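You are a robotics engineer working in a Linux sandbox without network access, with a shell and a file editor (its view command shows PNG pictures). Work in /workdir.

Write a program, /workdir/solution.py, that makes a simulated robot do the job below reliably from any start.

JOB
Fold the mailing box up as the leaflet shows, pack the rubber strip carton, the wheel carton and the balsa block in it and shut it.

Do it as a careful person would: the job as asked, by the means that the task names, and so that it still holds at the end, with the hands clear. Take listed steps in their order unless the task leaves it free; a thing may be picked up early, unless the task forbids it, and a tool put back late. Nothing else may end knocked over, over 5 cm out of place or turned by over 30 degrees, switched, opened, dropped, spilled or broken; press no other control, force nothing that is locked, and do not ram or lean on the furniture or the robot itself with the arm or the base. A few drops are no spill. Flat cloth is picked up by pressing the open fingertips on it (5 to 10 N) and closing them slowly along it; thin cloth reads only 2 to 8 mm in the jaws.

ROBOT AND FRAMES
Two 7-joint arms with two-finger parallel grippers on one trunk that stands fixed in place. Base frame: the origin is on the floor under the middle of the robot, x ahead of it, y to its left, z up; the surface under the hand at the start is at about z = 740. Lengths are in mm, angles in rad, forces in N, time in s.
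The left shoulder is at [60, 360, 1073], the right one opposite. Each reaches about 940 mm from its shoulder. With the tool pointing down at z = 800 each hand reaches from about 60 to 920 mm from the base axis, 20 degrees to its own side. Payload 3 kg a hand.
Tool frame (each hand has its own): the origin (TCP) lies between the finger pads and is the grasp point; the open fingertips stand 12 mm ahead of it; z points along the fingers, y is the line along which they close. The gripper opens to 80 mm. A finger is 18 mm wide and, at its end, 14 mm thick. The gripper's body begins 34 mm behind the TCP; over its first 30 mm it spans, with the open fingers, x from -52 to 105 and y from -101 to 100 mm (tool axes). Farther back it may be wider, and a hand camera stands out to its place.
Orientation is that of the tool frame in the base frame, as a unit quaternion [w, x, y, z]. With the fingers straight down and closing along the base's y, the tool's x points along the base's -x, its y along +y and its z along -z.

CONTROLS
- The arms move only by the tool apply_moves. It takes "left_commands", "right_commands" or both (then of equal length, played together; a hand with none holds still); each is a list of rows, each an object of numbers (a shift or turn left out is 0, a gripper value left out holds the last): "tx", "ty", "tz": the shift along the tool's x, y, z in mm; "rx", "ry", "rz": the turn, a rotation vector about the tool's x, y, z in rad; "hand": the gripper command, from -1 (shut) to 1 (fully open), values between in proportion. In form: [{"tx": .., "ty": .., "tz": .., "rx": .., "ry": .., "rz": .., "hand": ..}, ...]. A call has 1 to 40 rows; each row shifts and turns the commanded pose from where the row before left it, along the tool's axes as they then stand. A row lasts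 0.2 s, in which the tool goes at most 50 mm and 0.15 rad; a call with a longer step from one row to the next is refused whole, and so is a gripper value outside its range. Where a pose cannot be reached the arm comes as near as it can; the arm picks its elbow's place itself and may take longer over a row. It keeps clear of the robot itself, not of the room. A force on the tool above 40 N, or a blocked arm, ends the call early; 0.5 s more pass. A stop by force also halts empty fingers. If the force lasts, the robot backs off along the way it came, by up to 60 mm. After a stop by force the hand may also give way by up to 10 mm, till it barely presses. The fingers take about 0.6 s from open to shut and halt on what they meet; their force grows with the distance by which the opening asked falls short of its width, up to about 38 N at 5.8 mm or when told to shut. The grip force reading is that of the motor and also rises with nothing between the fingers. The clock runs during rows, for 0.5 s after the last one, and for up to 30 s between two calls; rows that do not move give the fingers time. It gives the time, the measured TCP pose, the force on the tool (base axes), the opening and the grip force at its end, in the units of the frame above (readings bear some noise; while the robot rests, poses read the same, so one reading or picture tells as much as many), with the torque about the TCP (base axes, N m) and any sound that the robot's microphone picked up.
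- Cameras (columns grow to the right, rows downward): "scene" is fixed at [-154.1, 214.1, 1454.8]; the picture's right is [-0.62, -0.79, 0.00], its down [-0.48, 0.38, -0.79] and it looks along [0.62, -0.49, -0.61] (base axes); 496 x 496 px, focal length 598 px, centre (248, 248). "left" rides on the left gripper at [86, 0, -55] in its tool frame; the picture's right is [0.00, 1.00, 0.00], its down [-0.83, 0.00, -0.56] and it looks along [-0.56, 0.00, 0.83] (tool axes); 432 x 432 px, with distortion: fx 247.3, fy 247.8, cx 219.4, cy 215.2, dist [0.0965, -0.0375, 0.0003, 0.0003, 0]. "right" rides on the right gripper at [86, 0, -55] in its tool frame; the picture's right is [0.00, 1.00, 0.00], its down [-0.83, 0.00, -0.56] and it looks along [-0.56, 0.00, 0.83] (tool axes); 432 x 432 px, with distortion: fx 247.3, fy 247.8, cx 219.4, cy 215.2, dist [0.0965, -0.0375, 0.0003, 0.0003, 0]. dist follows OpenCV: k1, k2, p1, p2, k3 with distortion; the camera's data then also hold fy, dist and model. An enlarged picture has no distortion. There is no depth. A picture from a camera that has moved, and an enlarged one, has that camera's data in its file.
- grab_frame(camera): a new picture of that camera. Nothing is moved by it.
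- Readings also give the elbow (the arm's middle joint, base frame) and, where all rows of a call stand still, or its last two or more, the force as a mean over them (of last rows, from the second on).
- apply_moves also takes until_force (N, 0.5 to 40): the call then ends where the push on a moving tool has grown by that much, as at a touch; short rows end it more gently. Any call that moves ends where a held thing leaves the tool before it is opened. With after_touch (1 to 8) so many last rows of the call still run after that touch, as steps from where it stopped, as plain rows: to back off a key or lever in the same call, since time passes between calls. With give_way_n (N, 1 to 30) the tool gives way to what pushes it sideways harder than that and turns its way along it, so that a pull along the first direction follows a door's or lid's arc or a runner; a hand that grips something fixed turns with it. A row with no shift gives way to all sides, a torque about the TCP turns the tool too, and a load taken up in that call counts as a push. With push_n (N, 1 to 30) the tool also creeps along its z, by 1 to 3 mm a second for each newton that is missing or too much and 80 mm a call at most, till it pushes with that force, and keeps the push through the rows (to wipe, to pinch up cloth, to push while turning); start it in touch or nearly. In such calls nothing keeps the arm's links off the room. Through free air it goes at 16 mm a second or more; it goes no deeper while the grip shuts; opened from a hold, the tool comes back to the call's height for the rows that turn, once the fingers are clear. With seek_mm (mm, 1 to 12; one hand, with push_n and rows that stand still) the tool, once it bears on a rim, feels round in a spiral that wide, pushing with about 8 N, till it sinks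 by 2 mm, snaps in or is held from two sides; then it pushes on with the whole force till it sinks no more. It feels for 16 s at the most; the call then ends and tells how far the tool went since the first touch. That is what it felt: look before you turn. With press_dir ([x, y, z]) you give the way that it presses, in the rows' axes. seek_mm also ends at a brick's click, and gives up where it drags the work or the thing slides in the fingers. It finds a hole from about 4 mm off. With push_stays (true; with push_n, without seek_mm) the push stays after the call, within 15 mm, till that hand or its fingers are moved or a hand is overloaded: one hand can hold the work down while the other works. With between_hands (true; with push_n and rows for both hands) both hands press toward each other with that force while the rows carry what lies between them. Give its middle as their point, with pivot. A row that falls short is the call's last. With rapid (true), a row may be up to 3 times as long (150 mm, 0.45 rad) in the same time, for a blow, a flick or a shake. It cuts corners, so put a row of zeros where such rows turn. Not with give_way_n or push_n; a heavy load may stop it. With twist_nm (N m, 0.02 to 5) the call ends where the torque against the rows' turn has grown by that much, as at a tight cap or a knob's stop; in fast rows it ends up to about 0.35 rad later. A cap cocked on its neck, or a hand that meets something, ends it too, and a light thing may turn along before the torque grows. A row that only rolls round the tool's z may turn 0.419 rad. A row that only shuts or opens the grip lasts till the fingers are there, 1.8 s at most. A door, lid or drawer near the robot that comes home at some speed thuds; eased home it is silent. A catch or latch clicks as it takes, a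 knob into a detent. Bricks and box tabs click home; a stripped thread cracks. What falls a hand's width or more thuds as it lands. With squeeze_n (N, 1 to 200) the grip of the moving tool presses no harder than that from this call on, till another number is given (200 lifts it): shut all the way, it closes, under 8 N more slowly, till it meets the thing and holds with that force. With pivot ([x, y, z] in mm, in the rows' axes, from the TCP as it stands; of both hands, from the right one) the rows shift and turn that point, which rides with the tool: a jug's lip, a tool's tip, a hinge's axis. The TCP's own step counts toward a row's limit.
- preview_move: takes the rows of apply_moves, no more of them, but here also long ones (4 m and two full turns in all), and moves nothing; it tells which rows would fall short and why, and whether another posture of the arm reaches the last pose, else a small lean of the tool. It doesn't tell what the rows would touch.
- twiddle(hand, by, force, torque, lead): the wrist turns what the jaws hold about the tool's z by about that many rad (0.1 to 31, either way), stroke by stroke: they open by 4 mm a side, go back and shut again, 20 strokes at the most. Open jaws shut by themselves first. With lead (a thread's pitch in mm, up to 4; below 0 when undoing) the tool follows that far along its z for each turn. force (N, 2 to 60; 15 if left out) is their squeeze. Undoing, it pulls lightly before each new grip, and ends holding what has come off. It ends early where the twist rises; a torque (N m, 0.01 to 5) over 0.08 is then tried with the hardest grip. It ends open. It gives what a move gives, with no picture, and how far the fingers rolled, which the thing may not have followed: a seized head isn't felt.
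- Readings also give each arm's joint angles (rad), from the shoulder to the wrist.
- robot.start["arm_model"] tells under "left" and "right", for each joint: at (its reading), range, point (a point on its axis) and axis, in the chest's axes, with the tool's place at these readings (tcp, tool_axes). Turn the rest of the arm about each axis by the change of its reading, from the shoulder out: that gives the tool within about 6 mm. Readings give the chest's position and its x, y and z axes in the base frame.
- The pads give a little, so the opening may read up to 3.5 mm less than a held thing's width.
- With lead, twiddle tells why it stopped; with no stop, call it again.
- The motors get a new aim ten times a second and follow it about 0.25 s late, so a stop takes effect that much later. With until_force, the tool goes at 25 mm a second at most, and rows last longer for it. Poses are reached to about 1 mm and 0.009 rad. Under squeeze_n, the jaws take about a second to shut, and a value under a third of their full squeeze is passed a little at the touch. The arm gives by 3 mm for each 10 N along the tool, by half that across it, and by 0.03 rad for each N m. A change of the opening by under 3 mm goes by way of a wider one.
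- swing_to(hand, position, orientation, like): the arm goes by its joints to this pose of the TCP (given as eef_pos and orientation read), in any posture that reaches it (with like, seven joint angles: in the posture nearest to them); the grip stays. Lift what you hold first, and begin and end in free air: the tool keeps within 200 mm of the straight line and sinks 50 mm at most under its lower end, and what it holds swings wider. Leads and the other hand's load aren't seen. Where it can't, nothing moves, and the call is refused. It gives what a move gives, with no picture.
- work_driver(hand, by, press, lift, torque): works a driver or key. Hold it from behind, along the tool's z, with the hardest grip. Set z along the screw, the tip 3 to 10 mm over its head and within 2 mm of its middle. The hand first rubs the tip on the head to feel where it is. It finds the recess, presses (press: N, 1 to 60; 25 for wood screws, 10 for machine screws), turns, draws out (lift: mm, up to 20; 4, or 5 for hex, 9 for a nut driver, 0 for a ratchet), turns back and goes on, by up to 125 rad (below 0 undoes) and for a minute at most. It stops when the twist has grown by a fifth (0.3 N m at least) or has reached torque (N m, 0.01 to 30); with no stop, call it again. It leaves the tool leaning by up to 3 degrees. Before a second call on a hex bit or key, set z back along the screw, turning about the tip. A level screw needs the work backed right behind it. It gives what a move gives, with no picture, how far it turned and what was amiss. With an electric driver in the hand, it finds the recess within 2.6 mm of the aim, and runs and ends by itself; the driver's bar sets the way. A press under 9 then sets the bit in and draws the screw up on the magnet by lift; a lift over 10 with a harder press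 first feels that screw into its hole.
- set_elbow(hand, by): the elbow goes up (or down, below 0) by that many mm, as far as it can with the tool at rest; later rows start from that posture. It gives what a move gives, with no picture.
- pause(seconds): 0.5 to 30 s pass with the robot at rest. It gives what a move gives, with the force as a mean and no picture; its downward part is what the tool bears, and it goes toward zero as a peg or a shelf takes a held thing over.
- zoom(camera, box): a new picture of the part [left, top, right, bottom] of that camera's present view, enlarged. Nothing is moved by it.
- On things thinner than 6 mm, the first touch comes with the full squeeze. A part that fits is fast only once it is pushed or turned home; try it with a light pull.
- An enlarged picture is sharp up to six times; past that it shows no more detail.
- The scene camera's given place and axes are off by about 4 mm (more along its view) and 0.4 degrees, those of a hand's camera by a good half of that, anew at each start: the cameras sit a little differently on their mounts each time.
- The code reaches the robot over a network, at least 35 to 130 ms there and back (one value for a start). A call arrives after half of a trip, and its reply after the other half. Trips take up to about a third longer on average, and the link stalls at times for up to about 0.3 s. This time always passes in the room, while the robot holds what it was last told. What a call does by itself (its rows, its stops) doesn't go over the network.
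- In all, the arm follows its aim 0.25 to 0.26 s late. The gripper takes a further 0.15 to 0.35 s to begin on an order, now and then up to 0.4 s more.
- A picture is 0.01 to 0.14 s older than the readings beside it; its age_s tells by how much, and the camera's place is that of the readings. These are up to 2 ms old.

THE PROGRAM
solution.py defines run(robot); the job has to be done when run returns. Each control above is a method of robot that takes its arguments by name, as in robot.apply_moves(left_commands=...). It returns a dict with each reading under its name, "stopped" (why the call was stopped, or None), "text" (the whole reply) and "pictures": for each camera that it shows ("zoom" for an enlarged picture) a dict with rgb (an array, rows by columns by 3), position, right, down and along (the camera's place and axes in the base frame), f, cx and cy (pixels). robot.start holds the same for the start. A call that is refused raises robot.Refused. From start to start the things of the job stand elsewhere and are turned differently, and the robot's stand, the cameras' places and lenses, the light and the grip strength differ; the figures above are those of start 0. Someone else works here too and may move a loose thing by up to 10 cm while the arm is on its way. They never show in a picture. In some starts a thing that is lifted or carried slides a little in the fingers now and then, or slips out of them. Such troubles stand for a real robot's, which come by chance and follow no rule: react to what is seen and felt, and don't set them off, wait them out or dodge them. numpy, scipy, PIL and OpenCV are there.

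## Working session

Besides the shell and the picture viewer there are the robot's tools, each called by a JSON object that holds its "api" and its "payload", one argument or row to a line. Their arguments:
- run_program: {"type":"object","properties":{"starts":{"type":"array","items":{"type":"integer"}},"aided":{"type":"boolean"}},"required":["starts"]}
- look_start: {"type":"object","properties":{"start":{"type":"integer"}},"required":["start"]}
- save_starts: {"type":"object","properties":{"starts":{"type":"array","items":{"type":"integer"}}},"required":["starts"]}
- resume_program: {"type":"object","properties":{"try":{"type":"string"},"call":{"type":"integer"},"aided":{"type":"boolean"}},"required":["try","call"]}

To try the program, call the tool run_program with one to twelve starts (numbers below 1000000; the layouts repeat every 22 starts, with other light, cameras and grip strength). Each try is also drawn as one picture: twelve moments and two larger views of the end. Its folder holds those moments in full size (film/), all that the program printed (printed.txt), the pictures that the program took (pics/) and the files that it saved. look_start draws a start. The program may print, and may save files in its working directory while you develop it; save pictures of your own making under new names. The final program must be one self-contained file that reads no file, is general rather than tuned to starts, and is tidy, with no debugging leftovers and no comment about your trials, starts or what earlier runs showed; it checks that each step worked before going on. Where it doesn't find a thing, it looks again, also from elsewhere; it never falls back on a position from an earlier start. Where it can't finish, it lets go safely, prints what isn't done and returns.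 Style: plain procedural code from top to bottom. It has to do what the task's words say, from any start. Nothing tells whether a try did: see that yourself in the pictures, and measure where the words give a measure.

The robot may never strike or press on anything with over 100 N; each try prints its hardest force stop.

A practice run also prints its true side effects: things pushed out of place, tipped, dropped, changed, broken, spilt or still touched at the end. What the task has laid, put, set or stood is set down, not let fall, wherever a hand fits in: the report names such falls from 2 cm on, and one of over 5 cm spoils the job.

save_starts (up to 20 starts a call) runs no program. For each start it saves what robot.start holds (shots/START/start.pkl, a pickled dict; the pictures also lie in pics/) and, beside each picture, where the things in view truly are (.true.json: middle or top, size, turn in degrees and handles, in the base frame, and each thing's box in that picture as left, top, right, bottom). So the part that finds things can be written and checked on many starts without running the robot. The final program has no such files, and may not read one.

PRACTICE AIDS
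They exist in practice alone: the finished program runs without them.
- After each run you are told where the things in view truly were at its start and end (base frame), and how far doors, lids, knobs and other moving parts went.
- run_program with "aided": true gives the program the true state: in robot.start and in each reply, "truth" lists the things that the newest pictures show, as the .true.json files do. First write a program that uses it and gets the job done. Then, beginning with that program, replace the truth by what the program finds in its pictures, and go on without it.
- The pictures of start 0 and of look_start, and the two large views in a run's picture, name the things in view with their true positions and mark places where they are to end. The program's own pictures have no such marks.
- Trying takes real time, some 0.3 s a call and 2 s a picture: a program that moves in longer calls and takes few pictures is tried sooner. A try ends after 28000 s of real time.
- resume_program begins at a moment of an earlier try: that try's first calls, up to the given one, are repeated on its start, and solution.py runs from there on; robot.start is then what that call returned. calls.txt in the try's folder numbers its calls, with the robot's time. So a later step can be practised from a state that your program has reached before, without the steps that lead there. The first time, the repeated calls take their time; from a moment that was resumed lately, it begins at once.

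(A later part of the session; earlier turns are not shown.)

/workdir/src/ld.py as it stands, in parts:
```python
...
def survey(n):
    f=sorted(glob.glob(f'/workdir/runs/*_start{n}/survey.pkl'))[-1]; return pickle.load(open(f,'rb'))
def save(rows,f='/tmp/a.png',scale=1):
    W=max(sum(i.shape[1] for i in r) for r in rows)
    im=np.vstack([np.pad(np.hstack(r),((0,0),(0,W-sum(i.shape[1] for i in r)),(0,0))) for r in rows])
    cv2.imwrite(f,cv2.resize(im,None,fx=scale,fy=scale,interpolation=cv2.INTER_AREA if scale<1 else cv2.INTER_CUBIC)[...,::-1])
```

```bash
cd /workdir; cat dev/lib0.py dev/lib1.py
```

```text
import numpy as np, json, cv2
from scipy.spatial.transform import Rotation as Rot
from PIL import Image
np.set_printoptions(precision=1, suppress=True, linewidth=160)
G = {}
def rv(v): return Rot.from_rotvec(v).as_matrix()
def Rz(d): return rv([0,0,np.radians(d)])
def Rx(d): return rv([np.radians(d),0,0])
def Ry(d): return rv([0,np.radians(d),0])
def V(*a): return np.array(a,float)
DOWN = np.diag([-1.,1,-1])
def note(r):
    G['last']=r
    for l in r.get('text','').split('\n'):
        if any(k in l for k in ('click','sound','heard','thud','crack','microphone')): print('  SOUND',r.get('t'),l[:150])
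    if 'left_eef_pos' in r or 'right_eef_pos' in r: G['r'] = {**G.get('r',{}), **r}
    if r.get('truth'):
        for t in r['truth']: G.setdefault('T',{})[t['name'].replace('mailing box ','')] = t
    return r
def meas(h):
    r=G['r']; q=r[h+'_orientation']
    return np.array(r[h+'_eef_pos'],float), Rot.from_quat([q[1],q[2],q[3],q[0]]).as_matrix()
def force(h): return np.array(G['r'][h+'_ft_force'],float)
def init(robot):
    G.clear(); G['robot']=robot; note(robot.start)
    if 'left_eef_pos' not in robot.start or 'right_eef_pos' not in robot.start: note(robot.pause(seconds=0.5))
    G['cmd']={h:meas(h) for h in ('left','right')}
def rows_between(a,b,n):
    out=[]; w=Rot.from_matrix(a[1].T@b[1]).as_rotvec()/n; R=a[1]; d=(b[0]-a[0])/n
    for i in range(n):
        t=R.T@d; out.append(dict(tx=float(t[0]),ty=float(t[1]),tz=float(t[2]),rx=float(w[0]),ry=float(w[1]),rz=float(w[2]))); R=R@rv(w)
    return out
def nsteps(a,b,step,turn):
    return max(1,int(np.ceil(max(np.linalg.norm(b[0]-a[0])/step, np.linalg.norm(Rot.from_matrix(a[1].T@b[1]).as_rotvec())/turn))))
def move(step=45,turn=0.14,grip=None,tail=0,**kw):
    """left=[(p,R),...], right=[...] in the base frame"""
    paths={h:kw.pop(h) for h in ('left','right') if h in kw}
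    paths={h:([p] if isinstance(p,tuple) else p) for h,p in paths.items()}
    cur={h:G['cmd'][h] for h in paths}; rows={h:[] for h in paths}
    guard(paths)
    for i in range(max(len(p) for p in paths.values())):
        tg={h:p[min(i,len(p)-1)] for h,p in paths.items()}
        n=max(nsteps(cur[h],tg[h],step,turn) for h in paths)
        for h in paths: rows[h]+=rows_between(cur[h],tg[h],n); cur[h]=tg[h]
    for h in paths:
        rows[h]+=[dict(tx=0.0) for _ in range(tail)]
        if grip is not None:
            g=grip.get(h) if isinstance(grip,dict) else grip
            if g is not None: rows[h][0]['hand']=float(g/40-1)
    N=len(next(iter(rows.values())))
    for i in range(0,N,40):
        r=note(G['robot'].apply_moves(**{h+'_commands':rows[h][i:i+40] for h in rows},**kw))
        short=[h for h in paths if h+' hand out of reach' in r['text']]
        if short:
            G['short']=[l for l in r['text'].split('\n') if 'hand out of reach' in l]
            if not G.get('quiet'): print('  short:',G['short'])
            for h in paths: G['cmd'][h]=meas(h) if h in short else cur[h]
            return r
        if r['stopped']:
            if not kw.get('until_force'): print('  stopped:',r['stopped'])
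            for h in paths: G['cmd'][h]=meas(h)
            return r
    for h in paths: G['cmd'][h]=cur[h]
    return r
def grip(h,w,**kw):
    return note(G['robot'].apply_moves(**{h+'_commands':[dict(hand=float(w/40-1))]},**kw))
def frame(c): return note(G['robot'].grab_frame(camera=c))['pictures'][c]
def zoom(c,b): return note(G['robot'].zoom(camera=c,box=[int(x) for x in b]))['pictures']['zoom']
def true_box():
    b=G['T']['mailing box']; a=b['yaw']
    G['B']=(V(b['centre'][0],b['centre'][1],740),Rz(a)); return G['B']
def W(p,R=None):
    o,Q=G['B']
    return o+Q@np.array(p,float) if R is None else (o+Q@np.array(p,float),Q@R)
def inbox(p):
    o,Q=G['B']; return Q.T@(np.array(p,float)-o)
def project(pic,P):
    d=np.asarray(P,float)-pic['position']; z=d@pic['along']; x=d@pic['right']/z; y=d@pic['down']/z
    if pic.get('dist') is not None:
        k1,k2,p1,p2,k3=pic['dist']; r2=x*x+y*y; s=1+k1*r2+k2*r2**2+k3*r2**3
        x,y=x*s+2*p1*x*y+p2*(r2+2*x*x), y*s+p1*(r2+2*y*y)+2*p2*x*y
    return np.stack([pic['cx']+pic['f']*x,pic['cy']+pic.get('fy',pic['f'])*y],-1)
def st(h,tag=''):
    p,R=meas(h); r=G['r']
    e=G['B'][1].T@(p-G['cmd'][h][0]); ea=np.degrees(Rot.from_matrix(R@G['cmd'][h][1].T).as_rotvec())
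    print(f"{tag} {h[0]} p={inbox(p)} F={G['B'][1].T@force(h)} w={r[h+'_grip_width']}", r.get("sound",""))
SHORT={'left side':'LS','right side':'RS','left front ear':'LFE','right front ear':'RFE','left back ear':'LBE','right back ear':'RBE','front wall':'FW','wall top':'WT','inner wall':'IW','back wall':'BW','lid':'LID','left lid wing':'LW','right lid wing':'RW','lid flap':'FL'}
def ang(tag=''):
    T={t['name'].replace('mailing box ',''):t for t in G['last'].get('truth',[])}
    s=' '.join(f"{SHORT[k]}={T[k]['now']:.0f}" for k in SHORT if k in T and abs(T[k]["now"])>0.6)
    b=T.get('mailing box')
    print('   ',tag,s, (f"box {inbox(b['centre'])} yaw {b['yaw']} tilt {b['tilt']}" if b else ''))
def touch_down(h,f=3,depth=15,**kw):
    p,R=G['cmd'][h]; return move(**{h:(p-V(0,0,depth),R)},step=2,until_force=f,**kw)
def hold(h,f=15):
    R=G['cmd'][h][1]
    r=note(G['robot'].apply_moves(**{h+'_commands':[dict(tx=0)]*5},push_n=f,push_stays=True,press_dir=[float(x) for x in R.T@V(0,0,-1)]))
    G['cmd'][h]=(meas(h)[0]-V(0,0,f/3.3),R); return r
def fold_pose(o,u,side,phi,pt,w=0.0,ref='mid'):
    """tool pose in a crease's frame: o on the crease at table level, u outward, camera toward side*(z x u); pt=(u,z) of the reference point"""
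    z=V(0,0,1); f=np.radians(phi)
    a=np.sin(f)*u-np.cos(f)*z; b=np.cos(f)*u+np.sin(f)*z
    x=side*np.cross(z,u); R=np.column_stack([x,np.cross(a,x),a])
    p=o+pt[0]*u+pt[1]*z-12.3*a
    if ref=='inner': p=p+b*w/2
    if ref=='outer': p=p-b*w/2
    return W(p,R)
def look(h,cam,target,up=(0,0,1),flip=False):
    """pose that puts the hand camera at cam looking at target (box frame)"""
    al=np.array(target,float)-cam; al/=np.linalg.norm(al)
    dn=np.array(up,float); dn=dn-al*(dn@al); dn/=np.linalg.norm(dn)
    rt=np.cross(dn,al)
    C=np.column_stack([[0,1,0],[-.827,0,-.562],[-.562,0,.827]])
    R=Rot.from_matrix(np.column_stack([rt,dn,al])@C.T).as_matrix()
    return W(np.array(cam)-R@V(86,0,-55),R)
def watch(c,P,half=60):
    pic=G.get('pic_'+c)
    if c!='scene':
        p,R=meas(c); pic=dict(position=p+R@V(86,0,-55),right=R@V(0,1,0),down=R@V(-.827,0,-.562),along=R@V(-.562,0,.827),f=247.3,cx=219.4,cy=215.2); n=432
    else: pic=G['robot'].start['pictures']['scene']; n=496
    u,v=np.clip(project(pic,W(P)),half,n-half); return zoom(c,[u-half,v-half,u+half,v+half])
def tilt_of(h,u):
    a=meas(h)[1][:,2]; return np.degrees(np.arcsin(a@(G['B'][1]@u)))
def rebox():
    T={t['name']:t for t in G['last'].get('truth',[])}
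    if 'mailing box' not in T: print('NO BOX'); return
    b=T['mailing box']; c=V(*b['centre'][:2]); a=np.radians(b['yaw'])
    if 'mailing box lid' in T and abs(T['mailing box lid']['now'])<5 and abs(T.get('mailing box back wall',{'now':0})['now'])<5:
        v=V(*T['mailing box lid']['centre'][:2])-c; a=np.arctan2(v[1],v[0])-np.pi/2
    G['B']=(V(c[0],c[1],740),Rz(np.degrees(a)))
def grab_hold(h,xy,R,w=0,f=22):
    """press a fingertip pair on the card"""
    low=12.3*abs(R[2,2])+9*abs(R[2,0])+3
    move(**{h:W((xy[0],xy[1],low+40),R)},grip=w); move(**{h:W((xy[0],xy[1],low+4),R)})
    move(**{h:W((xy[0],xy[1],low-2),R)},step=1.5); hold(h,f)
def lift_edge(h,o,u,side,L,w=0,pen=6.5,top=65,show=False):
    P=lambda *a,**k: fold_pose(o,u,side,*a,**k)
    off=13.3 if w==0 else -w/2
    move(**{h:P(0,(L+off+5,50))},grip=w); move(**{h:P(0,(L+off+5,4))})
    move(**{h:[P(0,(L+off+5,-0.7)),P(0,(L+off-pen+2,-0.7))]},step=1.6)
    if show: st(h,'edge')
    def at(a):
        t=np.radians(a); return P(0,(L*np.cos(t)+off-np.interp(a,[0,15,40,60],[pen,pen,3,1]),L*np.sin(t)-np.interp(a,[0,20,45,65],[0.7,0.7,7,18])))
    for A in ([(0,3,6,10),(15,20,25),(35,45),(55,top)] if show else [(0,3,6,10,15,20,25,35,45,55,top)]):
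        move(**{h:[at(a) for a in A]},step=4)
        if show: st(h,A[-1]); ang()
    move(**{h:P(0,(L+off+3,26))},step=20); move(**{h:P(0,(L+off+3,70))}); ang('lifted')
S=lambda a:np.sin(np.radians(a)); C=lambda a:np.cos(np.radians(a))
TIP=12.3
def wait(s): return note(G['robot'].pause(seconds=s))
def tipat(x,y,z,R):
    """TCP pose whose fingertip middle is at x,y,z (box frame)"""
    return W(V(x,y,z)-TIP*R[:,2],R)
def lowest(R,w=0): return 9*abs(R[2,0])+(13.3+w/2)*abs(R[2,1])
def press(h,x,y,R,f=26,z=3,w=0):
    z0=z+lowest(R,w)
    move(**{h:[tipat(x,y,z0+60,R),tipat(x,y,z0+5,R)]},grip=w)
    move(**{h:[tipat(x,y,z0-1,R),tipat(x,y,z0-f/3.2,R)]},step=2.2); st(h,'press')
def rise(h,dz=60):
    p,R=G['cmd'][h]; move(**{h:[(p+V(0,0,12),R),(p+V(0,0,dz),R)]})
def edge_pose(o,u,R,uu,z):
    """fingertips upright, their face toward the crease at uu from it"""
    off=13.3*abs(R[:,1]@u)+9*abs(R[:,0]@u)
    p=o+u*(uu+off); return tipat(p[0],p[1],z,R)
def fold_path(o,u,R,L,A):
    out=[]
    for a in A:
        if a<=90: out.append(edge_pose(o,u,R,L*C(a)+1.5*S(a)-np.interp(a,[0,40,60,90],[6,6,3,2]),max(-0.5,L*S(a)-np.interp(a,[0,8,40,60,90],[0,6.5,7,10,11]))))
        else:
            r=L-11; out.append(edge_pose(o,u,R,r*C(a)-0.5*S(a),1.5+r*S(a)+0.5*C(a)))
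    return out
def lift(h,o,u,R,L,top=58):
    P=lambda uu,z: edge_pose(o,u,R,uu,z)
    move(**{h:[P(L+6,70),P(L+6,4)]},grip=0)
    move(**{h:[P(L+5,-1),P(L-6,-1)]},step=2); st(h,'edge')
    move(**{h:[P(L*C(a)-8.5,L*S(a)-1) for a in (0,4,8,14,20,26,32)]},step=6); st(h,'up'); ang()
    move(**{h:[P(L+6,L*S(32)),P(L+8,4)]},step=12)
    move(**{h:[P(L+6,-0.5),P(L-4,-0.5)]},step=3.5); ang('rest')
    move(**{h:fold_path(o,u,R,L,[a for a in (8,14,20,26,32,40,48,58,70,82,95,110,122,134) if a<top]+[top])},step=8); st(h,'top'); ang()
    move(**{h:[P(L+4,L*S(min(top,90))-6),P(L+4,75)]},step=25); ang('rest')
def crease(h,o,u,R,L,top=137,stay=5):
    P=lambda uu,z: edge_pose(o,u,R,uu,z)
    move(**{h:[P(L+8,70),P(L+8,6)]})
    move(**{h:fold_path(o,u,R,L,(18,30,42,56,72,90,106,122,top))},step=14); st(h,'top'); ang()
    wait(stay)
    move(**{h:fold_path(o,u,R,L,(115,90,65))+[P(L*C(65)+5,80)]},step=30); ang('rest')
def ear(h,s,e,R,sig=80,top=138,stay=4):
    up=V(s*C(sig),0,S(sig)); n=V(-s*S(sig),0,C(sig)); y=V(0,e,0)
    def at(a,gap=0,dz=0):
        d=y*C(a)+n*S(a); m=y*S(a)-n*C(a); m[2]=0; m/=np.linalg.norm(m)
        p=V(96.5*s,75.6*e,1.5)+43*up+33*d
        off=V(0,0,0)+13.3*R[:,1]*np.clip(3*(R[:,1]@m),-1,1)+9*R[:,0]*np.clip(3*(R[:,0]@m),-1,1)
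        q=p+off+m*(1.5+gap); return tipat(q[0],q[1],p[2]-16+dz,R)
    move(**{h:[at(0,8,50),at(0,8)]})
    move(**{h:[at(a) for a in (0,20,40,60,80,100,120,top)]},step=22); st(h,'ear'); ang()
    wait(stay)
    move(**{h:[at(a) for a in (110,85,62)]+[at(62,0,50)]},step=40); ang('rest')
def drag(dx,dy,dyaw):
    R=Rz(-90)@DOWN; Q=Rz(90)@DOWN
    pl=lambda z:tipat(0,200,z,R); pr=lambda z:tipat(0,-50,z,Q)
    move(left=pl(120),right=pr(120),grip=0); move(left=pl(8),right=pr(8)); move(left=pl(0.5),right=pr(0.5),step=2)
    st('left'); st('right')
    o,M=G['B']; L=[];Rr=[]
    for t in np.linspace(0,1,9)[1:]:
        G['B']=(o+t*V(dx,dy,0),Rz(t*dyaw)@M); L.append(pl(0.5)); Rr.append(pr(0.5))
    move(left=L,right=Rr,step=20); st('left'); st('right'); ang()
    move(left=pl(100),right=pr(100))
def overview(h='left'):
    R=Rz(-90 if h=='left' else 90)@DOWN
    move(**{h:W((0,-40 if h=='right' else 200,330),Rx(-10 if h=='left' else -25)@R)}); frame(h); rebox(); print(len(G['last']['truth']),'things'); ang()
Q0=np.array([-1.33,0.47,1.51,2.56,-0.77,0.7,-0.77])
def lean(az,t): return Rz(az-90)@Rx(-t)@Rz(-90)@DOWN
def face(az): return Rz(az-180)@DOWN
def joints(h): return np.array(G['r'][h+'_joint angles'])
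def swing(h,pose,sw=45):
    q,err=ik(h,Q0,pose,sw,150); x=Rot.from_matrix(pose[1]).as_quat(); t=G['r']['t']
    r=note(G['robot'].swing_to(hand=h,position=pose[0].tolist(),orientation=[x[3],x[0],x[1],x[2]],like=q.tolist())); G['cmd'][h]=pose
    print('swing',h,round(err,1),'took',round(r['t']-t,1),r['stopped'],joints(h)-q)
def state(tag=''):
    print('  #',tag,'t',G['r']['t'],'swivel',[round(swivel(h,links(h,joints(h)))) for h in SIDE],'gap',round(gap(balls('left',joints('left')),balls('right',joints('right')))))
def relocate(h,x,y,yaw,s=-1,at=0):
    R=face(-90 if h=='right' else 90)
    move(**{h:[tipat(101*s,at,80,R)]},grip=45); move(**{h:tipat(101*s,at,18,R)}); grip(h,0); st(h,'pinch'); ang()
    G['B']=(W((4.5*s,0,0)),G['B'][1])
    o,M=G['B']; a=np.degrees(np.arctan2(M[1,0],M[0,0])); P=[]
    for t in np.linspace(0,1,5)[1:]:
        G['B']=(o+t*(V(x,y,740)-o),Rz(a+t*(yaw-a))); P.append(tipat(96.5*s,at,18,R))
    move(**{h:P},step=25,turn=0.08); ang('moved'); grip(h,45); move(**{h:tipat(96.5*s,at,80,R)}); ang('let go')
def press(h,x,y,R,f=26,z=3,w=0):
    z0=z+lowest(R,w)
    move(**{h:[tipat(x,y,z0+60,R),tipat(x,y,z0+4,R)]},grip=w)
    move(**{h:[tipat(x,y,z0-1,R),tipat(x,y,z0-f/3.3,R)]},step=2.2)
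    if force(h)[2]<f-3:
        p=G['cmd'][h][0]; move(**{h:(p-V(0,0,min(5,(f-force(h)[2])/3)),R)},step=2.2)
    st(h,'press')
def fold_up(h,o,u,R,L,top=137,stay=5):
    P=lambda uu,z: edge_pose(o,u,R,uu,z)
    move(**{h:[P(L+6,70),P(L+6,4)]},grip=0)
    move(**{h:[P(L+5,-1),P(L-4,-1)]},step=2); st(h,'edge')
    e=(inbox(meas(h)[0])-o)@u-13.3-L; f=(G['B'][1].T@force(h))@u
    print('edge off by',round(e,1),'f',round(f,1)); o=o+u*e
    move(**{h:[P(L*C(a)-8.5,L*S(a)-1) for a in (0,4,8,14,20,26,32)]},step=6); st(h,'up'); ang()
    move(**{h:[P(L+4,L*S(32)),P(L+6,4)]},step=12)
    move(**{h:[P(L+4,-0.5),P(L-5,-0.5)]},step=3.5); ang('rest')
    o=o-u*3
    move(**{h:fold_path(o,u,R,L,[a for a in (8,14,20,26,32,40,48,58,70,82,95,110,122,134) if a<top-3]+[top])},step=10); st(h,'top'); ang()
    if stay: wait(stay)
    move(**{h:fold_path(o,u,R,L,[a for a in (115,90,65) if a<top])+[P(L*C(45)+5,L*S(45)),P(L*C(45)+5,80)]},step=30); ang('rest')
def take_wall(h,s,y,R,sig=75):
    x=s*(96.5+25*C(sig))
    move(**{h:[tipat(x,y,85,R)]},grip=45); move(**{h:tipat(x,y,23,R)}); grip(h,0); st(h,'pinch')
    G['B']=(W((x-96.5*s,0,0)),G['B'][1])
def carry(h,s,y,R,X,Y,yaw,z=23):
    o,M=G['B']; a=np.degrees(np.arctan2(M[1,0],M[0,0])); P=[]
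    for t in np.linspace(0,1,5)[1:]:
        G['B']=(o+t*(V(X,Y,740)-o),Rz(a+t*(yaw-a))); P.append(tipat(96.5*s,y,z,R))
    move(**{h:P},step=25,turn=0.08); ang('moved')
def roll_pose(x,R,psi,r,push=2):
    c=V(np.interp(psi,[-90,0,90],[-79,-74.3,-72.3]),np.interp(psi,[-90,0,90],[50,51.2,46.5]))
    p=c+r*V(C(psi),-S(psi))+(1.5-push)*V(S(psi),C(psi))
    return tipat(x,p[0]+9*np.sign(psi),p[1],R)

def between(a,b,t): return a[0]+t*(b[0]-a[0]), a[1]@rv(t*Rot.from_matrix(a[1].T@b[1]).as_rotvec())
def guard(paths):
    q={h:joints(h) for h in SIDE}; cur=dict(G['cmd']); low=999
    for i in range(max(len(p) for p in paths.values())):
        tg={h:p[min(i,len(p)-1)] for h,p in paths.items()}
        n=max(nsteps(cur[h],tg[h],25,0.15) for h in paths)
        for k in range(1,n+1):
            for h in paths: q[h]=ik(h,q[h],between(cur[h],tg[h],k/n))[0]
            low=min(low,gap(balls('left',q['left']),balls('right',q['right'])))
        cur.update(tg)
    if low<25: print('  gap',round(low))
    if low<G.get('mingap',8): raise RuntimeError('hands too close')
def chain(fw,wt,iw,r):
    """point r along the inner wall: (outward of the front crease, height)"""
    return V(0,1.5)+45*V(C(fw),S(fw))+6.7*V(C(fw+wt),S(fw+wt))+r*V(C(fw+wt+iw),S(fw+wt+iw))
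def jaw(x,u,z,w,t=0,corner=1,cam=180):
    """closing along the box's y, leaning outward by t; the inner finger's corner (1 far, 0 gap side) at u outward of the front crease"""
    R=Rx(t)@face(cam); d=Rx(t)@V(0,1,0); p=V(x,-79-u,z)-d*(w/2+13.3*corner)
    return tipat(*p,R)
def fold_up(h,o,u,R,L,top=137,stay=5):
    P=lambda uu,z: edge_pose(o,u,R,uu,z)
    move(**{h:[P(L+7,70),P(L+7,5)]},grip=0)
    dz=inbox(meas(h)[0])[2]-TIP-5; z0=0.9-dz
    move(**{h:[P(L+6,z0),P(L-4,z0)]},step=2); st(h,'edge')
    e=(inbox(meas(h)[0])-o)@u-(13.3*abs(R[:,1]@u)+9*abs(R[:,0]@u))-L; f=(G['B'][1].T@force(h))@u
    print('edge off by',round(e,1),'f',round(f,1),'dz',round(dz,1)); o=o+u*e
    move(**{h:[P(L*C(a)-5,L*S(a)+z0) for a in (0,4,8,14,20,26,33,40)]},step=6); st(h,'up'); ang()
    move(**{h:[P(L+4,L*S(32)),P(L+6,4)]},step=12)
    move(**{h:[P(L+4,z0),P(L-2,z0)]},step=3); ang('rest')
    o=o-u*3
    move(**{h:fold_path(o,u,R,L,[a for a in (14,20,26,32,40,48,58,70,82,95,110,122,134) if a<top-3]+[top])},step=10); st(h,'top'); ang()
    if stay: wait(stay)
    move(**{h:fold_path(o,u,R,L,[a for a in (115,90,65) if a<top])+[P(L*C(45)+5,L*S(45)),P(L*C(45)+5,80)]},step=30); ang('rest')
def press(h,x,y,R,f=24,z=3,w=0):
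    z0=z+lowest(R,w)
    move(**{h:[tipat(x,y,z0+60,R),tipat(x,y,z0+4,R)]},grip=w)
    e=meas(h)[0]-G['cmd'][h][0]
    move(**{h:(G['cmd'][h][0]-e-V(0,0,6),R if 0 else G['cmd'][h][1])},step=1.3)
    for i in range(4):
        d=f-force(h)[2]
        if abs(d)<3: break
        p,Q=G['cmd'][h]; move(**{h:(p-V(0,0,np.clip(d/3.2,-6,6)),Q)},step=1.6)
    st(h,'press')
def fold_up(h,o,u,R,L,top=137,stay=5):
    P=lambda uu,z: edge_pose(o,u,R,uu,z)
    move(**{h:[P(L+7,70),P(L+7,5)]},grip=0)
    dz=inbox(meas(h)[0])[2]-TIP-5; z0=0.9-dz
    move(**{h:[P(L+6,z0),P(L-4,z0)]},step=2); st(h,'edge')
    e=(inbox(meas(h)[0])-o)@u-(13.3*abs(R[:,1]@u)+9*abs(R[:,0]@u))-L; f=(G['B'][1].T@force(h))@u
    print('edge off by',round(e,1),'f',round(f,1),'dz',round(dz,1)); o=o+u*e
    move(**{h:[P(L*C(a)-3.5,L*S(a)+z0) for a in (0,4,8,14,20,26,33,40)]},step=6); st(h,'up'); ang()
    move(**{h:[P(L+4,L*S(32)),P(L+6,4)]},step=12)
    move(**{h:[P(L+4,z0),P(L-2,z0)]},step=3); ang('rest')
    o=o-u*2
    move(**{h:fold_path(o,u,R,L,[a for a in (14,20,26,32,40,48,58,70,82,95,110,122,134) if a<top-3]+[top])},step=10); st(h,'top'); ang()
    if stay: wait(stay)
    move(**{h:fold_path(o,u,R,L,[a for a in (115,90,65) if a<top])+[P(L*C(45)+5,L*S(45)),P(L*C(45)+5,80)]},step=30); ang('rest')
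def err(h): return G['B'][1].T@(meas(h)[0]-G['cmd'][h][0])
def fold_up(h,o,u,R,L,top=137,stay=5):
    P=lambda uu,z: edge_pose(o,u,R,uu,z)
    move(**{h:[P(L+16,70),P(L+16,4)]},grip=0); print('e',err(h))
    move(**{h:P(L+11,3)},step=3); print('e',err(h)); z0=1.2-err(h)[2]*0.7
    move(**{h:P(L+6,z0)},step=2.5); print('e',err(h)); z0+=1.2-(inbox(meas(h)[0])[2]-TIP)
    move(**{h:P(L-4,z0)},step=2.5); st(h,'edge'); print('e',err(h))
    e=(inbox(meas(h)[0])-o)@u-(13.3*abs(R[:,1]@u)+9*abs(R[:,0]@u))-L; f=(G['B'][1].T@force(h))@u
    print('edge off by',round(e,1),'f',round(f,1)); o=o+u*e
    move(**{h:[P(L*C(a)-3.5,L*S(a)+z0) for a in (0,4,8,14,20,26,33,40)]},step=6); st(h,'up'); ang()
    move(**{h:[P(L+4,L*S(32)),P(L+6,4)]},step=12)
    move(**{h:[P(L+4,z0+1),P(L-2,z0+1)]},step=3); ang('rest')
    o=o-u*2
    move(**{h:fold_path(o,u,R,L,[a for a in (14,20,26,32,40,48,58,70,82,95,110,122,134) if a<top-3]+[top])},step=10); st(h,'top'); ang()
    for s in (stay if isinstance(stay,tuple) else (stay,)):
        move(**{h:fold_path(o,u,R,L,[a for a in (65,90,115) if a<top]+[top] if G.get('again') else [top])},step=15); G['again']=1
        wait(s); st(h,s); ang()
        move(**{h:fold_path(o,u,R,L,[a for a in (115,90,65,50) if a<top])},step=15); ang('rest')
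    G['again']=0
    move(**{h:[P(L*C(45)+5,L*S(45)),P(L*C(45)+5,80)]},step=30); ang('rest')
def fold_up(h,o,u,R,L,top=158,stay=12):
    off=13.3*abs(R[:,1]@u)+9*abs(R[:,0]@u)
    P=lambda uu,z: edge_pose(o,u,R,uu,z)
    zt=lambda: inbox(meas(h)[0])[2]-TIP
    ut=lambda: (inbox(meas(h)[0])-o)@u-off
    f=lambda: (G['B'][1].T@force(h))@u
    move(**{h:[P(L+13,70),P(L+13,4)]},grip=0); move(**{h:P(L+9,2.5)},step=3); z0=1.2-0.7*(zt()-2.5)
    for pen in (6.5,8,8):
        for uu in np.arange(L+3,L-16,-4):
            move(**{h:P(uu,z0)},step=2.5)
            if f()>3.5: break
            z0+=0.6*(1.2-zt())
        print('edge off',round(ut()-L,1),'f',round(f(),1),'z',round(zt(),1)); o=o+u*(ut()-L)
        move(**{h:[P((L-pen)*C(a)+0.0,(L-pen+3)*S(a)+z0) for a in (0,3,7,13,20,27)]},step=5); st(h,'up'); ang()
        if f()>2.5: break
        move(**{h:[P(L+9,L*S(27)),P(L+9,2.5)]},step=10)
    move(**{h:[P((L-pen)*C(a),(L-pen+3)*S(a)+z0) for a in (34,42)]+[P(L+4,L*S(30)),P(L+6,5)]},step=9); ang('rest')
    move(**{h:[P(L+3,z0+1),P(L-3,z0+1)]},step=3)
    move(**{h:fold_path(o,u,R,L,(14,20,26,32,40,48,58,70,82,95,110,122,134,145))},step=10); st(h,'top'); ang()
    for t,s in ((top,stay),(top+10,stay)):
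        move(**{h:fold_path(o,u,R,L,(100,125,145))},step=12) if t>top else 0
        move(**{h:fold_path(o,u,R,L,(t,))},step=2); wait(s); st(h,t); print(G['last']['truth'] and [(x['name'][12:],x['now']) for x in G['last']['truth'] if 'wing' in x['name']])
        move(**{h:fold_path(o,u,R,L,(125,100,65))},step=15); wait(1); print([(x['name'][12:],x['now']) for x in G['last']['truth'] if 'wing' in x['name']])
    move(**{h:[P(L*C(45)+5,L*S(45)),P(L*C(45)+5,80)]},step=30); ang('rest')
def lid_pose(b,l,s,t,x=0,push=0):
    g=b+l; R=lean(90,t); n=V(0,S(g),-C(g))
    p=V(x,79+45*C(b)+s*C(g),1.5+45*S(b)+s*S(g))+n*(1.5-push+9*abs(R[:,0]@n))
    return tipat(*p,R)
```

```bash
cd /workdir; cat dev/e8.py dev/e12.py dev/e13.py dev/e17.py dev/e18.py; cat src/vt.py src/ld.py src/fake.py dev/truths.py; tail -n 70 runs/035_start9/solution.py
```

```text
def run(robot):
    init(robot); G['B']=(V(555,170,740),Rz(-5.6))
    RL=lean(90,25); RR=face(-90)
    swing('right',tipat(-160,-120,120,RR)); swing('left',W((0,200,330),Rx(-25)@face(90)))
    frame('left'); state()
    press('left',55,45,Ry(-14)@RL); state()
    fold_up('right',V(-96.5,-50,0),V(-1,0,0),RR,45); rebox(); state()
    rise('left'); move(left=tipat(0,160,120,RL)); relocate('right',490,120,0); state()
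    move(right=tipat(160,-55,80,RR),grip=0)
    press('left',-55,45,Ry(14)@RL); state()
    fold_up('right',V(96.5,-50,0),V(1,0,0),RR,45); rebox(); state()
    rise('left'); press('left',0,250,RL); rebox()
    for s,e in ((1,1),(-1,1),(-1,-1),(1,-1)): ear('right',s,e,RR); state()
    rise('left'); move(right=W((-60,-200,150),RR)); overview()
def run(robot):
    init(robot); G['B']=(V(490,165,740),Rz(0)); h='right'; X=-5
    L=95.5; P=lambda u,z,w=0,t=0,c=1: jaw(X,u,z,w,t,c)
    move(**{h:[P(L+6,1.4),P(L-4,1.4)]},step=2); st(h,'edge')
    e=-inbox(meas(h)[0])[1]-79-13.3-L; r=L+e-51.7
    A=[(0,0,0),(2,1,1),(5,2,1),(9,3,2),(16,5,4),(28,9,7),(42,13,10),(54,16,12)]
    E=[chain(*a,r) for a in A]; pen=[4,4,4,3.5,3,2.5,2,2]
    move(**{h:[P(p[0]-k,p[1]-0.5) for p,k in list(zip(E,pen))]},step=9)
    move(**{h:[P(E[6][0],E[6][1]-4),P(E[5][0],E[5][1]-5),P(L+2,E[4][1]),P(L+2,16)]},step=20)
    move(**{h:[P(p[0]-2,p[1]-11) for p in E[4:]]},step=14); st(h,'2nd'); ang()
    p=E[-1]; grip(h,44); st(h,'open'); ang()
    for a,t in (((77,20,10,34),4),((81,35,13,33),4),((83,52,16,32),0),((85,66,22,32),0),((86,76,30,32),-4)):
        p=chain(*a); move(**{h:P(p[0],p[1],44,t)},step=8); st(h,a); ang()
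    for u,z in ((-24,34),(-26,27),(-27,18),(-27,6)):
        move(**{h:P(u,z,44,0,0)},step=6); st(h,z); ang()
    r=move(**{h:P(-3,6,0,0,0)},grip=0,step=2,tail=3); st(h,'shut'); ang()
    grip(h,30); move(**{h:P(-18,60,30,0,0)}); ang('rest')
    move(**{h:P(-3,52,0,0,0)},grip=0,tail=3)
    for z in (42,52): move(**{h:P(-3,z,0,0,0)},step=2); st(h,z); ang()
    rise(h)
    move(right=W((-30,-230,150),face(180))); grip('left',45); rise('left',100); ang('free'); overview()
def rep(tag):
    T={t['name'].replace('mailing box ',''):t for t in G['last'].get('truth',[])}
    st('right',tag); print('     ',[T[k]['now'] for k in ('front wall','wall top','inner wall','right side') if k in T],G['r']['right_grasp_force'],inbox(T['mailing box']['centre']),T['mailing box']['tilt'])
def run(robot):
    init(robot); G['B']=(V(490,165,740),Rz(0)); h='right'; X=-5
    frame('right'); rep('start')
    P=lambda y,z,t=0: tipat(X,y,z,Rx(t)@face(180))
    move(**{h:P(-76,5.5)},squeeze_n=5,tail=4); rep('5N')
    move(**{h:P(-76,5.5)},squeeze_n=200,grip=0,tail=4); rep('200N')
    for t in (8,-4,8,-4): move(**{h:P(-76,5.5,t)},turn=0.06); rep(('tilt',t))
    grip(h,30); rep('open')
def run(robot):
    init(robot); G['B']=(V(509,-62,740),Rz(1))
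    RH=lean(90,25); RW=face(-90)
    r=rate([tipat(40,245,5,RH)],[edge_pose(V(-92,182,0),V(-1,0,0),RW,52,2)]+fold_path(V(-92,182,0),V(-1,0,0),RW,37.5,(90,150))); print(r)
    swing_like('left',tipat(25,240,110,RH),r['left']); swing_like('right',tipat(-160,150,110,RW),r['right'])
    press('left',25,240,RH,w=80); state(); frame('right')
    fold_up('right',V(-92,181,0),V(-1,0,0),RW,37.5); state()
    rise('left',100); move(right=tipat(0,-90,130,RW)); overview()
def rep(tag):
    T={t['name'].replace('mailing box ',''):t for t in G['last'].get('truth',[])}
    print(tag,G['B'][1].T@force('left'),' '.join(f"{SHORT[k]}={T[k]['now']:.0f}" for k in ('back wall','lid','left lid wing','right lid wing','lid flap') if k in T),inbox(T['mailing box']['centre']) if 'mailing box' in T else '',T.get('mailing box',{}).get('tilt'))
def run(robot):
    init(robot); G['B']=(V(511,-62,740),Rz(1))
    RH=lean(-90,25); R=face(90); h='left'
    r=rate([tipat(0,290,5,R),lid_pose(50,35,125,20),lid_pose(78,54,120,25)],[tipat(0,-76,52,RH)]); print(r)
    swing_like('right',tipat(0,-76,130,RH),r['right']); frame('right'); swing_like('left',tipat(0,295,110,R),r['left'])
    press('right',0,-72,RH,f=20,z=48); state(); frame('scene')
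    P=lambda y,z: tipat(0,y+9,z,R)
    move(left=[P(284,60),P(284,3.5)],grip=0); move(left=P(270.5,3.5),step=3); rep('touch')
    for g in ((4,8,12),(17,22),(27,32),(37,)):
        move(left=[P(124+145*C(a),3.5+145*S(a)) for a in g],step=12); rep(g)
    move(left=[P(262,80),P(282,45),P(284,6)],step=25); rep('rest')
    move(left=P(270,6),step=10); rep('under')
    for b,l,s,t in ((2,15,120,10),(14,19,120,18),(24,22,120,25),(35,25,120,25),(50,35,120,25),(62,43,120,25),(72,48,120,25),(78,54,120,25)):
        if b+l<65:
            g=b+l; p=V(79,1.5)+45*V(C(b),S(b))+148*V(C(g),S(g)); Q=lean(90,t)
            move(left=tipat(0,*(p+V(9*C(t),-9*S(t))-22*V(S(t),C(t))),Q),step=20)
        else: move(left=lid_pose(b,l,s,t),step=20)
        rep((b,l))
    state(); frame('right'); rise('right',15); move(right=tipat(0,-190,110,RH)); rep('free'); frame('scene')
    for b,l in ((80,60),(80,66),(80,75),(79,84),(78,90),(80,92),(85,91),(90,90),(90,92)):
        move(left=lid_pose(b,l,120,25),step=6); rep((b,l))
    wait(20); rep('held')
    for z in (3,6,10,20,60):
        move(left=lid_pose(90,90,120,25,push=-z),step=10); rep(z)
    wait(20); rep('later'); watch('right',(0,-60,50),90)
from ld import *
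ns=globals()
for f in 'a_base b_arm c_model d_plan e_move f_see g_find'.split():
    try: exec(open(f'/workdir/src/{f}.py').read(),ns)
    except FileNotFoundError: pass
np.set_printoptions(precision=2,suppress=True,linewidth=170)
LAY=sorted(int(f.split('_start')[1].split('/')[0]) for f in glob.glob('/workdir/runs/*/survey.pkl')); LAY=sorted(set(LAY))
def load(n):
    d=survey(n); S.update(mounts={h:np.zeros(6) for h in SIDE},angles={k:0.0 for k in PANELS},things={},box=None)
    t=d['T']['mailing box']; d['box']=vec(*t['centre'][:2],t['yaw'])
    d['P']=[prepare(p,p['hand'],p['joints']) for p in d['pics']]; return d
import pickle,glob,numpy as np,cv2
def survey(n):
    f=sorted(glob.glob(f'/workdir/runs/*_start{n}/survey.pkl'))[-1]; return pickle.load(open(f,'rb'))
def save(rows,f='/tmp/a.png',scale=1):
    W=max(sum(i.shape[1] for i in r) for r in rows)
    im=np.vstack([np.pad(np.hstack(r),((0,0),(0,W-sum(i.shape[1] for i in r)),(0,0))) for r in rows])
    cv2.imwrite(f,cv2.resize(im,None,fx=scale,fy=scale,interpolation=cv2.INTER_AREA if scale<1 else cv2.INTER_CUBIC)[...,::-1])
# a kinematic stand-in for the robot, to try planning offline
import sys; sys.path.insert(0,'/workdir/dev')
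from truths import *
class Fake:
    class Refused(Exception): pass
    def __init__(s,n,ns):
        s.start=start(n); s.ns=ns; s.r={k:v for k,v in s.start.items() if k!='pictures'}; s.start['truth']=list(truth(n).values()); s.n=0; s.log=[]
    def put(s,h,q):
        ns=s.ns; F=ns['link_frames'](h,q)[7]; x,y,z,w=ns['Rotation'].from_matrix(F[:3,:3]).as_quat()
        s.r.update({h+'_joint angles':list(q),h+'_eef_pos':list(F[:3,3]),h+'_orientation':[w,x,y,z]})
    def rep(s): return dict(s.r,stopped=None,text='',pictures={'left':{},'right':{}})
    def swing_to(s,hand,position,orientation,like): s.put(hand,np.array(like)); s.log.append(hand[0]); s.r['t']+=2; return s.rep()
    def grab_frame(s,camera): return s.rep()
    def apply_moves(s,**k):
        ns=s.ns
        for h in ('left','right'):
            q=np.array(s.r[h+'_joint angles']); F=ns['link_frames'](h,q)[7]; p,R=F[:3,3],F[:3,:3]
            for row in k.get(h+'_commands',[]):
                p=p+R@[row.get(a,0) for a in('tx','ty','tz')]; R=R@ns['Rotation'].from_rotvec([row.get(a,0) for a in('rx','ry','rz')]).as_matrix(); q,ok=ns['joints_for'](h,(p,R),q); s.r['t']+=0.2
                if not ok: print('unreached',h,p)
            s.put(h,q)
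        return s.rep()
import json,glob,pickle,numpy as np
def truth(s):
    T={}
    for f in glob.glob(f'/workdir/shots/{s}/pics/*.true.json'):
        for t in json.load(open(f))['things']: T[t['name']]=t
    return T
def start(s): return pickle.load(open(f'/workdir/shots/{s}/start.pkl','rb'))
def take_wall(h,s,y,R,sig=75):
    x=s*(96.5+25*C(sig))
    move(**{h:[tipat(x,y,85,R)]},grip=45); move(**{h:tipat(x,y,23,R)}); grip(h,0); st(h,'pinch')
    G['B']=(W((x-96.5*s,0,0)),G['B'][1])
def carry(h,s,y,R,X,Y,yaw,z=23):
    o,M=G['B']; a=np.degrees(np.arctan2(M[1,0],M[0,0])); P=[]
    for t in np.linspace(0,1,5)[1:]:
        G['B']=(o+t*(V(X,Y,740)-o),Rz(a+t*(yaw-a))); P.append(tipat(96.5*s,y,z,R))
    move(**{h:P},step=25,turn=0.08); ang('moved')
def roll_pose(x,R,psi,r,push=2):
    c=V(np.interp(psi,[-90,0,90],[-79,-74.3,-72.3]),np.interp(psi,[-90,0,90],[50,51.2,46.5]))
    p=c+r*V(C(psi),-S(psi))+(1.5-push)*V(S(psi),C(psi))
    return tipat(x,p[0]+9*np.sign(psi),p[1],R)

def between(a,b,t): return a[0]+t*(b[0]-a[0]), a[1]@rv(t*Rot.from_matrix(a[1].T@b[1]).as_rotvec())
def guard(paths):
    q={h:joints(h) for h in SIDE}; cur=dict(G['cmd']); low=999
    for i in range(max(len(p) for p in paths.values())):
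        tg={h:p[min(i,len(p)-1)] for h,p in paths.items()}
        n=max(nsteps(cur[h],tg[h],25,0.15) for h in paths)
        for k in range(1,n+1):
            for h in paths: q[h]=ik(h,q[h],between(cur[h],tg[h],k/n))[0]
            low=min(low,gap(balls('left',q['left']),balls('right',q['right'])))
        cur.update(tg)
    if low<25: print('  gap',round(low))
    if low<G.get('mingap',8): raise RuntimeError('hands too close')
def chain(fw,wt,iw,r):
    """point r along the inner wall: (outward of the front crease, height)"""
    return V(0,1.5)+45*V(C(fw),S(fw))+6.7*V(C(fw+wt),S(fw+wt))+r*V(C(fw+wt+iw),S(fw+wt+iw))
def jaw(x,u,z,w,t=0,corner=1,cam=180):
    """closing along the box's y, leaning outward by t; the inner finger's corner (1 far, 0 gap side) at u outward of the front crease"""
    R=Rx(t)@face(cam); d=Rx(t)@V(0,1,0); p=V(x,-79-u,z)-d*(w/2+13.3*corner)
    return tipat(*p,R)
def fold_up(h,o,u,R,L,top=137,stay=5):
    P=lambda uu,z: edge_pose(o,u,R,uu,z)
    move(**{h:[P(L+7,70),P(L+7,5)]},grip=0)
    dz=inbox(meas(h)[0])[2]-TIP-5; z0=0.9-dz
    move(**{h:[P(L+6,z0),P(L-4,z0)]},step=2); st(h,'edge')
    e=(inbox(meas(h)[0])-o)@u-(13.3*abs(R[:,1]@u)+9*abs(R[:,0]@u))-L; f=(G['B'][1].T@force(h))@u
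    print('edge off by',round(e,1),'f',round(f,1),'dz',round(dz,1)); o=o+u*e
    move(**{h:[P(L*C(a)-5,L*S(a)+z0) for a in (0,4,8,14,20,26,33,40)]},step=6); st(h,'up'); ang()
    move(**{h:[P(L+4,L*S(32)),P(L+6,4)]},step=12)
    move(**{h:[P(L+4,z0),P(L-2,z0)]},step=3); ang('rest')
    o=o-u*3
    move(**{h:fold_path(o,u,R,L,[a for a in (14,20,26,32,40,48,58,70,82,95,110,122,134) if a<top-3]+[top])},step=10); st(h,'top'); ang()
    if stay: wait(stay)
    move(**{h:fold_path(o,u,R,L,[a for a in (115,90,65) if a<top])+[P(L*C(45)+5,L*S(45)),P(L*C(45)+5,80)]},step=30); ang('rest')
def run(robot):
    init(robot); frame('left'); rebox(); G['B']=(V(491,166,740),Rz(0)); h='right'
    swing('left',W((-40,330,260),face(90)))
    for name,c,yaw,wd,ht,to in (('rubber',(435,-99),-69,45,28,(-33,32)),('wheel',(573,-171),136,45,26,(42,32)),('balsa',(554,-86),169,35,25,(0,-32))):
        az=(yaw-90)%180+90
        R=face(az); P=lambda z:(V(*c,740+z+TIP),R)
        move(right=[P(110)],grip=70); move(right=P(9)); grip(h,0); st(h,name); move(right=P(80))
        Q=lambda z: tipat(*to,z,face(180))
        move(right=[Q(80),Q(18)]); move(right=Q(9),step=2,until_force=4); st(h,'set'); grip(h,wd+8); move(right=Q(90))
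    move(right=tipat(-96.5,-40,90,face(-90)),grip=30); move(right=tipat(-96.5,-40,23,face(-90))); grip(h,0)
    carry(h,-1,-40,face(-90),500,20,0); grip(h,30); rise(h,80)
    G['B']=(V(500,20,740),Rz(0))
    swing('left',tipat(-140,235,100,face(90))); frame('left'); ang()
    RH=lean(-90,25)
    move(right=tipat(55,165,110,Ry(-10)@RH),grip=0); press(h,55,165,Ry(-10)@RH); state()
    fold_up('left',V(-92,235,0),V(-1,0,0),face(90),37.5); state()
    move(left=tipat(0,320,90,face(90)))
    rise(h); press(h,-20,165,RH)
    fold_up('left',V(-20,272,0),V(0,1,0),face(90),38); state()
    move(left=tipat(140,235,90,face(90)))
    rise(h); press(h,-45,165,Ry(10)@RH)
    fold_up('left',V(92,235,0),V(1,0,0),face(90),37.5); state()
    rise(h,100); move(right=W((0,-150,200),face(-90))); overview()
```

```bash
cd /workdir/src; cat > /tmp/v.py <<'E'
import sys; sys.path.insert(0,'/workdir/src')
exec(open('/workdir/src/vt.py').read())
rows=[]
for n in (0,9,1,17):
    d=survey(n); rows.append([p['rgb'][::1,::1][:290] for p in d['pics']][:5])
    print(n,{k:(np.round(t['centre']).tolist(),t.get('yaw'),t.get('size')) for k,t in d['T'].items() if not k.startswith('mailing box ')})
save(rows,scale=0.8)
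E
python3 /tmp/v.py; ls /workdir/runs | tail -30
```

```text
0 {'mailing box': ([507.0, -232.0, 741.0], -5.0, [193.0, 158.0, 3.0]), 'rubber strip carton': ([337.0, -560.0, 754.0], -128.0, [70.0, 45.0, 28.0]), 'wheel carton': ([457.0, -584.0, 753.0], -27.0, [55.0, 45.0, 26.0]), 'balsa block': ([475.0, -472.0, 752.0], -179.0, [75.0, 35.0, 25.0]), 'tail fin': ([692.0, 164.0, 770.0], -90.0, [3.0, 35.0, 51.0]), 'thumb nut': ([625.0, 172.0, 751.0], 90.0, [20.0, 20.0, 13.0]), 'propeller unit': ([561.0, 200.0, 771.0], -90.0, [96.0, 48.0, 22.0]), 'wing strut': ([687.0, 200.0, 775.0], -90.0, [3.0, 23.0, 60.0]), 'fuselage': ([643.0, 350.0, 797.0], -90.0, [70.0, 193.0, 101.0]), 'box leaflet': ([793.0, -221.0, 873.0], -81.0, [420.0, 193.0, 265.0]), 'polishing cloth': ([393.0, -761.0, 754.0], None, None)}
9 {'mailing box': ([555.0, 170.0, 741.0], -6.0, [193.0, 158.0, 3.0]), 'rubber strip carton': ([435.0, -98.0, 754.0], -69.0, [70.0, 45.0, 28.0]), 'wheel carton': ([573.0, -171.0, 753.0], 136.0, [55.0, 45.0, 26.0]), 'balsa block': ([555.0, -82.0, 752.0], 163.0, [75.0, 35.0, 25.0]), 'polishing cloth': ([443.0, -361.0, 754.0], None, None), 'box leaflet': ([827.0, 112.0, 873.0], -97.0, [420.0, 193.0, 265.0]), 'dust cover': ([437.0, -562.0, 760.0], None, None), 'propeller unit': ([611.0, 600.0, 771.0], -90.0, [96.0, 48.0, 22.0])}
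1 {'mailing box': ([621.0, 83.0, 741.0], 15.0, [193.0, 158.0, 3.0]), 'rubber strip carton': ([818.0, -62.0, 754.0], 15.0, [70.0, 45.0, 28.0]), 'wheel carton': ([897.0, -212.0, 753.0], -26.0, [55.0, 45.0, 26.0]), 'balsa block': ([766.0, -232.0, 752.0], 70.0, [75.0, 35.0, 25.0]), 'box leaflet': ([812.0, 371.0, 873.0], -50.0, [420.0, 193.0, 265.0]), 'propeller unit': ([397.0, 467.0, 771.0], -45.0, [96.0, 48.0, 22.0]), 'thumb nut': ([462.0, 493.0, 751.0], 135.0, [20.0, 20.0, 13.0]), 'fuselage': ([349.0, 632.0, 797.0], -45.0, [70.0, 193.0, 101.0]), 'wing strut': ([486.0, 556.0, 775.0], -45.0, [3.0, 23.0, 60.0]), 'tail fin': ([515.0, 535.0, 770.0], -45.0, [3.0, 35.0, 51.0]), 'wing pylon': ([422.0, 532.0, 756.0], -45.0, [12.0, 34.0, 22.0])}
17 {'mailing box': ([615.0, 152.0, 741.0], 84.0, [193.0, 158.0, 3.0]), 'rubber strip carton': ([898.0, 109.0, 754.0], 123.0, [70.0, 45.0, 28.0]), 'wheel carton': ([690.0, -63.0, 753.0], -153.0, [55.0, 45.0, 26.0]), 'balsa block': ([818.0, -98.0, 752.0], -44.0, [75.0, 35.0, 25.0]), 'wing strut': ([390.0, 653.0, 775.0], -45.0, [3.0, 23.0, 60.0]), 'tail fin': ([444.0, 605.0, 770.0], -45.0, [3.0, 35.0, 51.0]), 'thumb nut': ([391.0, 564.0, 751.0], 135.0, [20.0, 20.0, 13.0]), 'propeller unit': ([326.0, 538.0, 771.0], -45.0, [96.0, 48.0, 22.0]), 'wing pylon': ([351.0, 603.0, 756.0], -45.0, [12.0, 34.0, 22.0])}
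026_start9
027_start9
028_start9
029_start9
030_start9
031_start9
032_start9
033_start9
034_start9
035_start9
036_start9
037_start9
038_start9
039_start9
040_start9
041_start9
042_start9
043_start0
043_start17
043_start9
044_start1
044_start10
044_start11
044_start2
044_start3
044_start4
044_start5
044_start6
044_start7
044_start8
```

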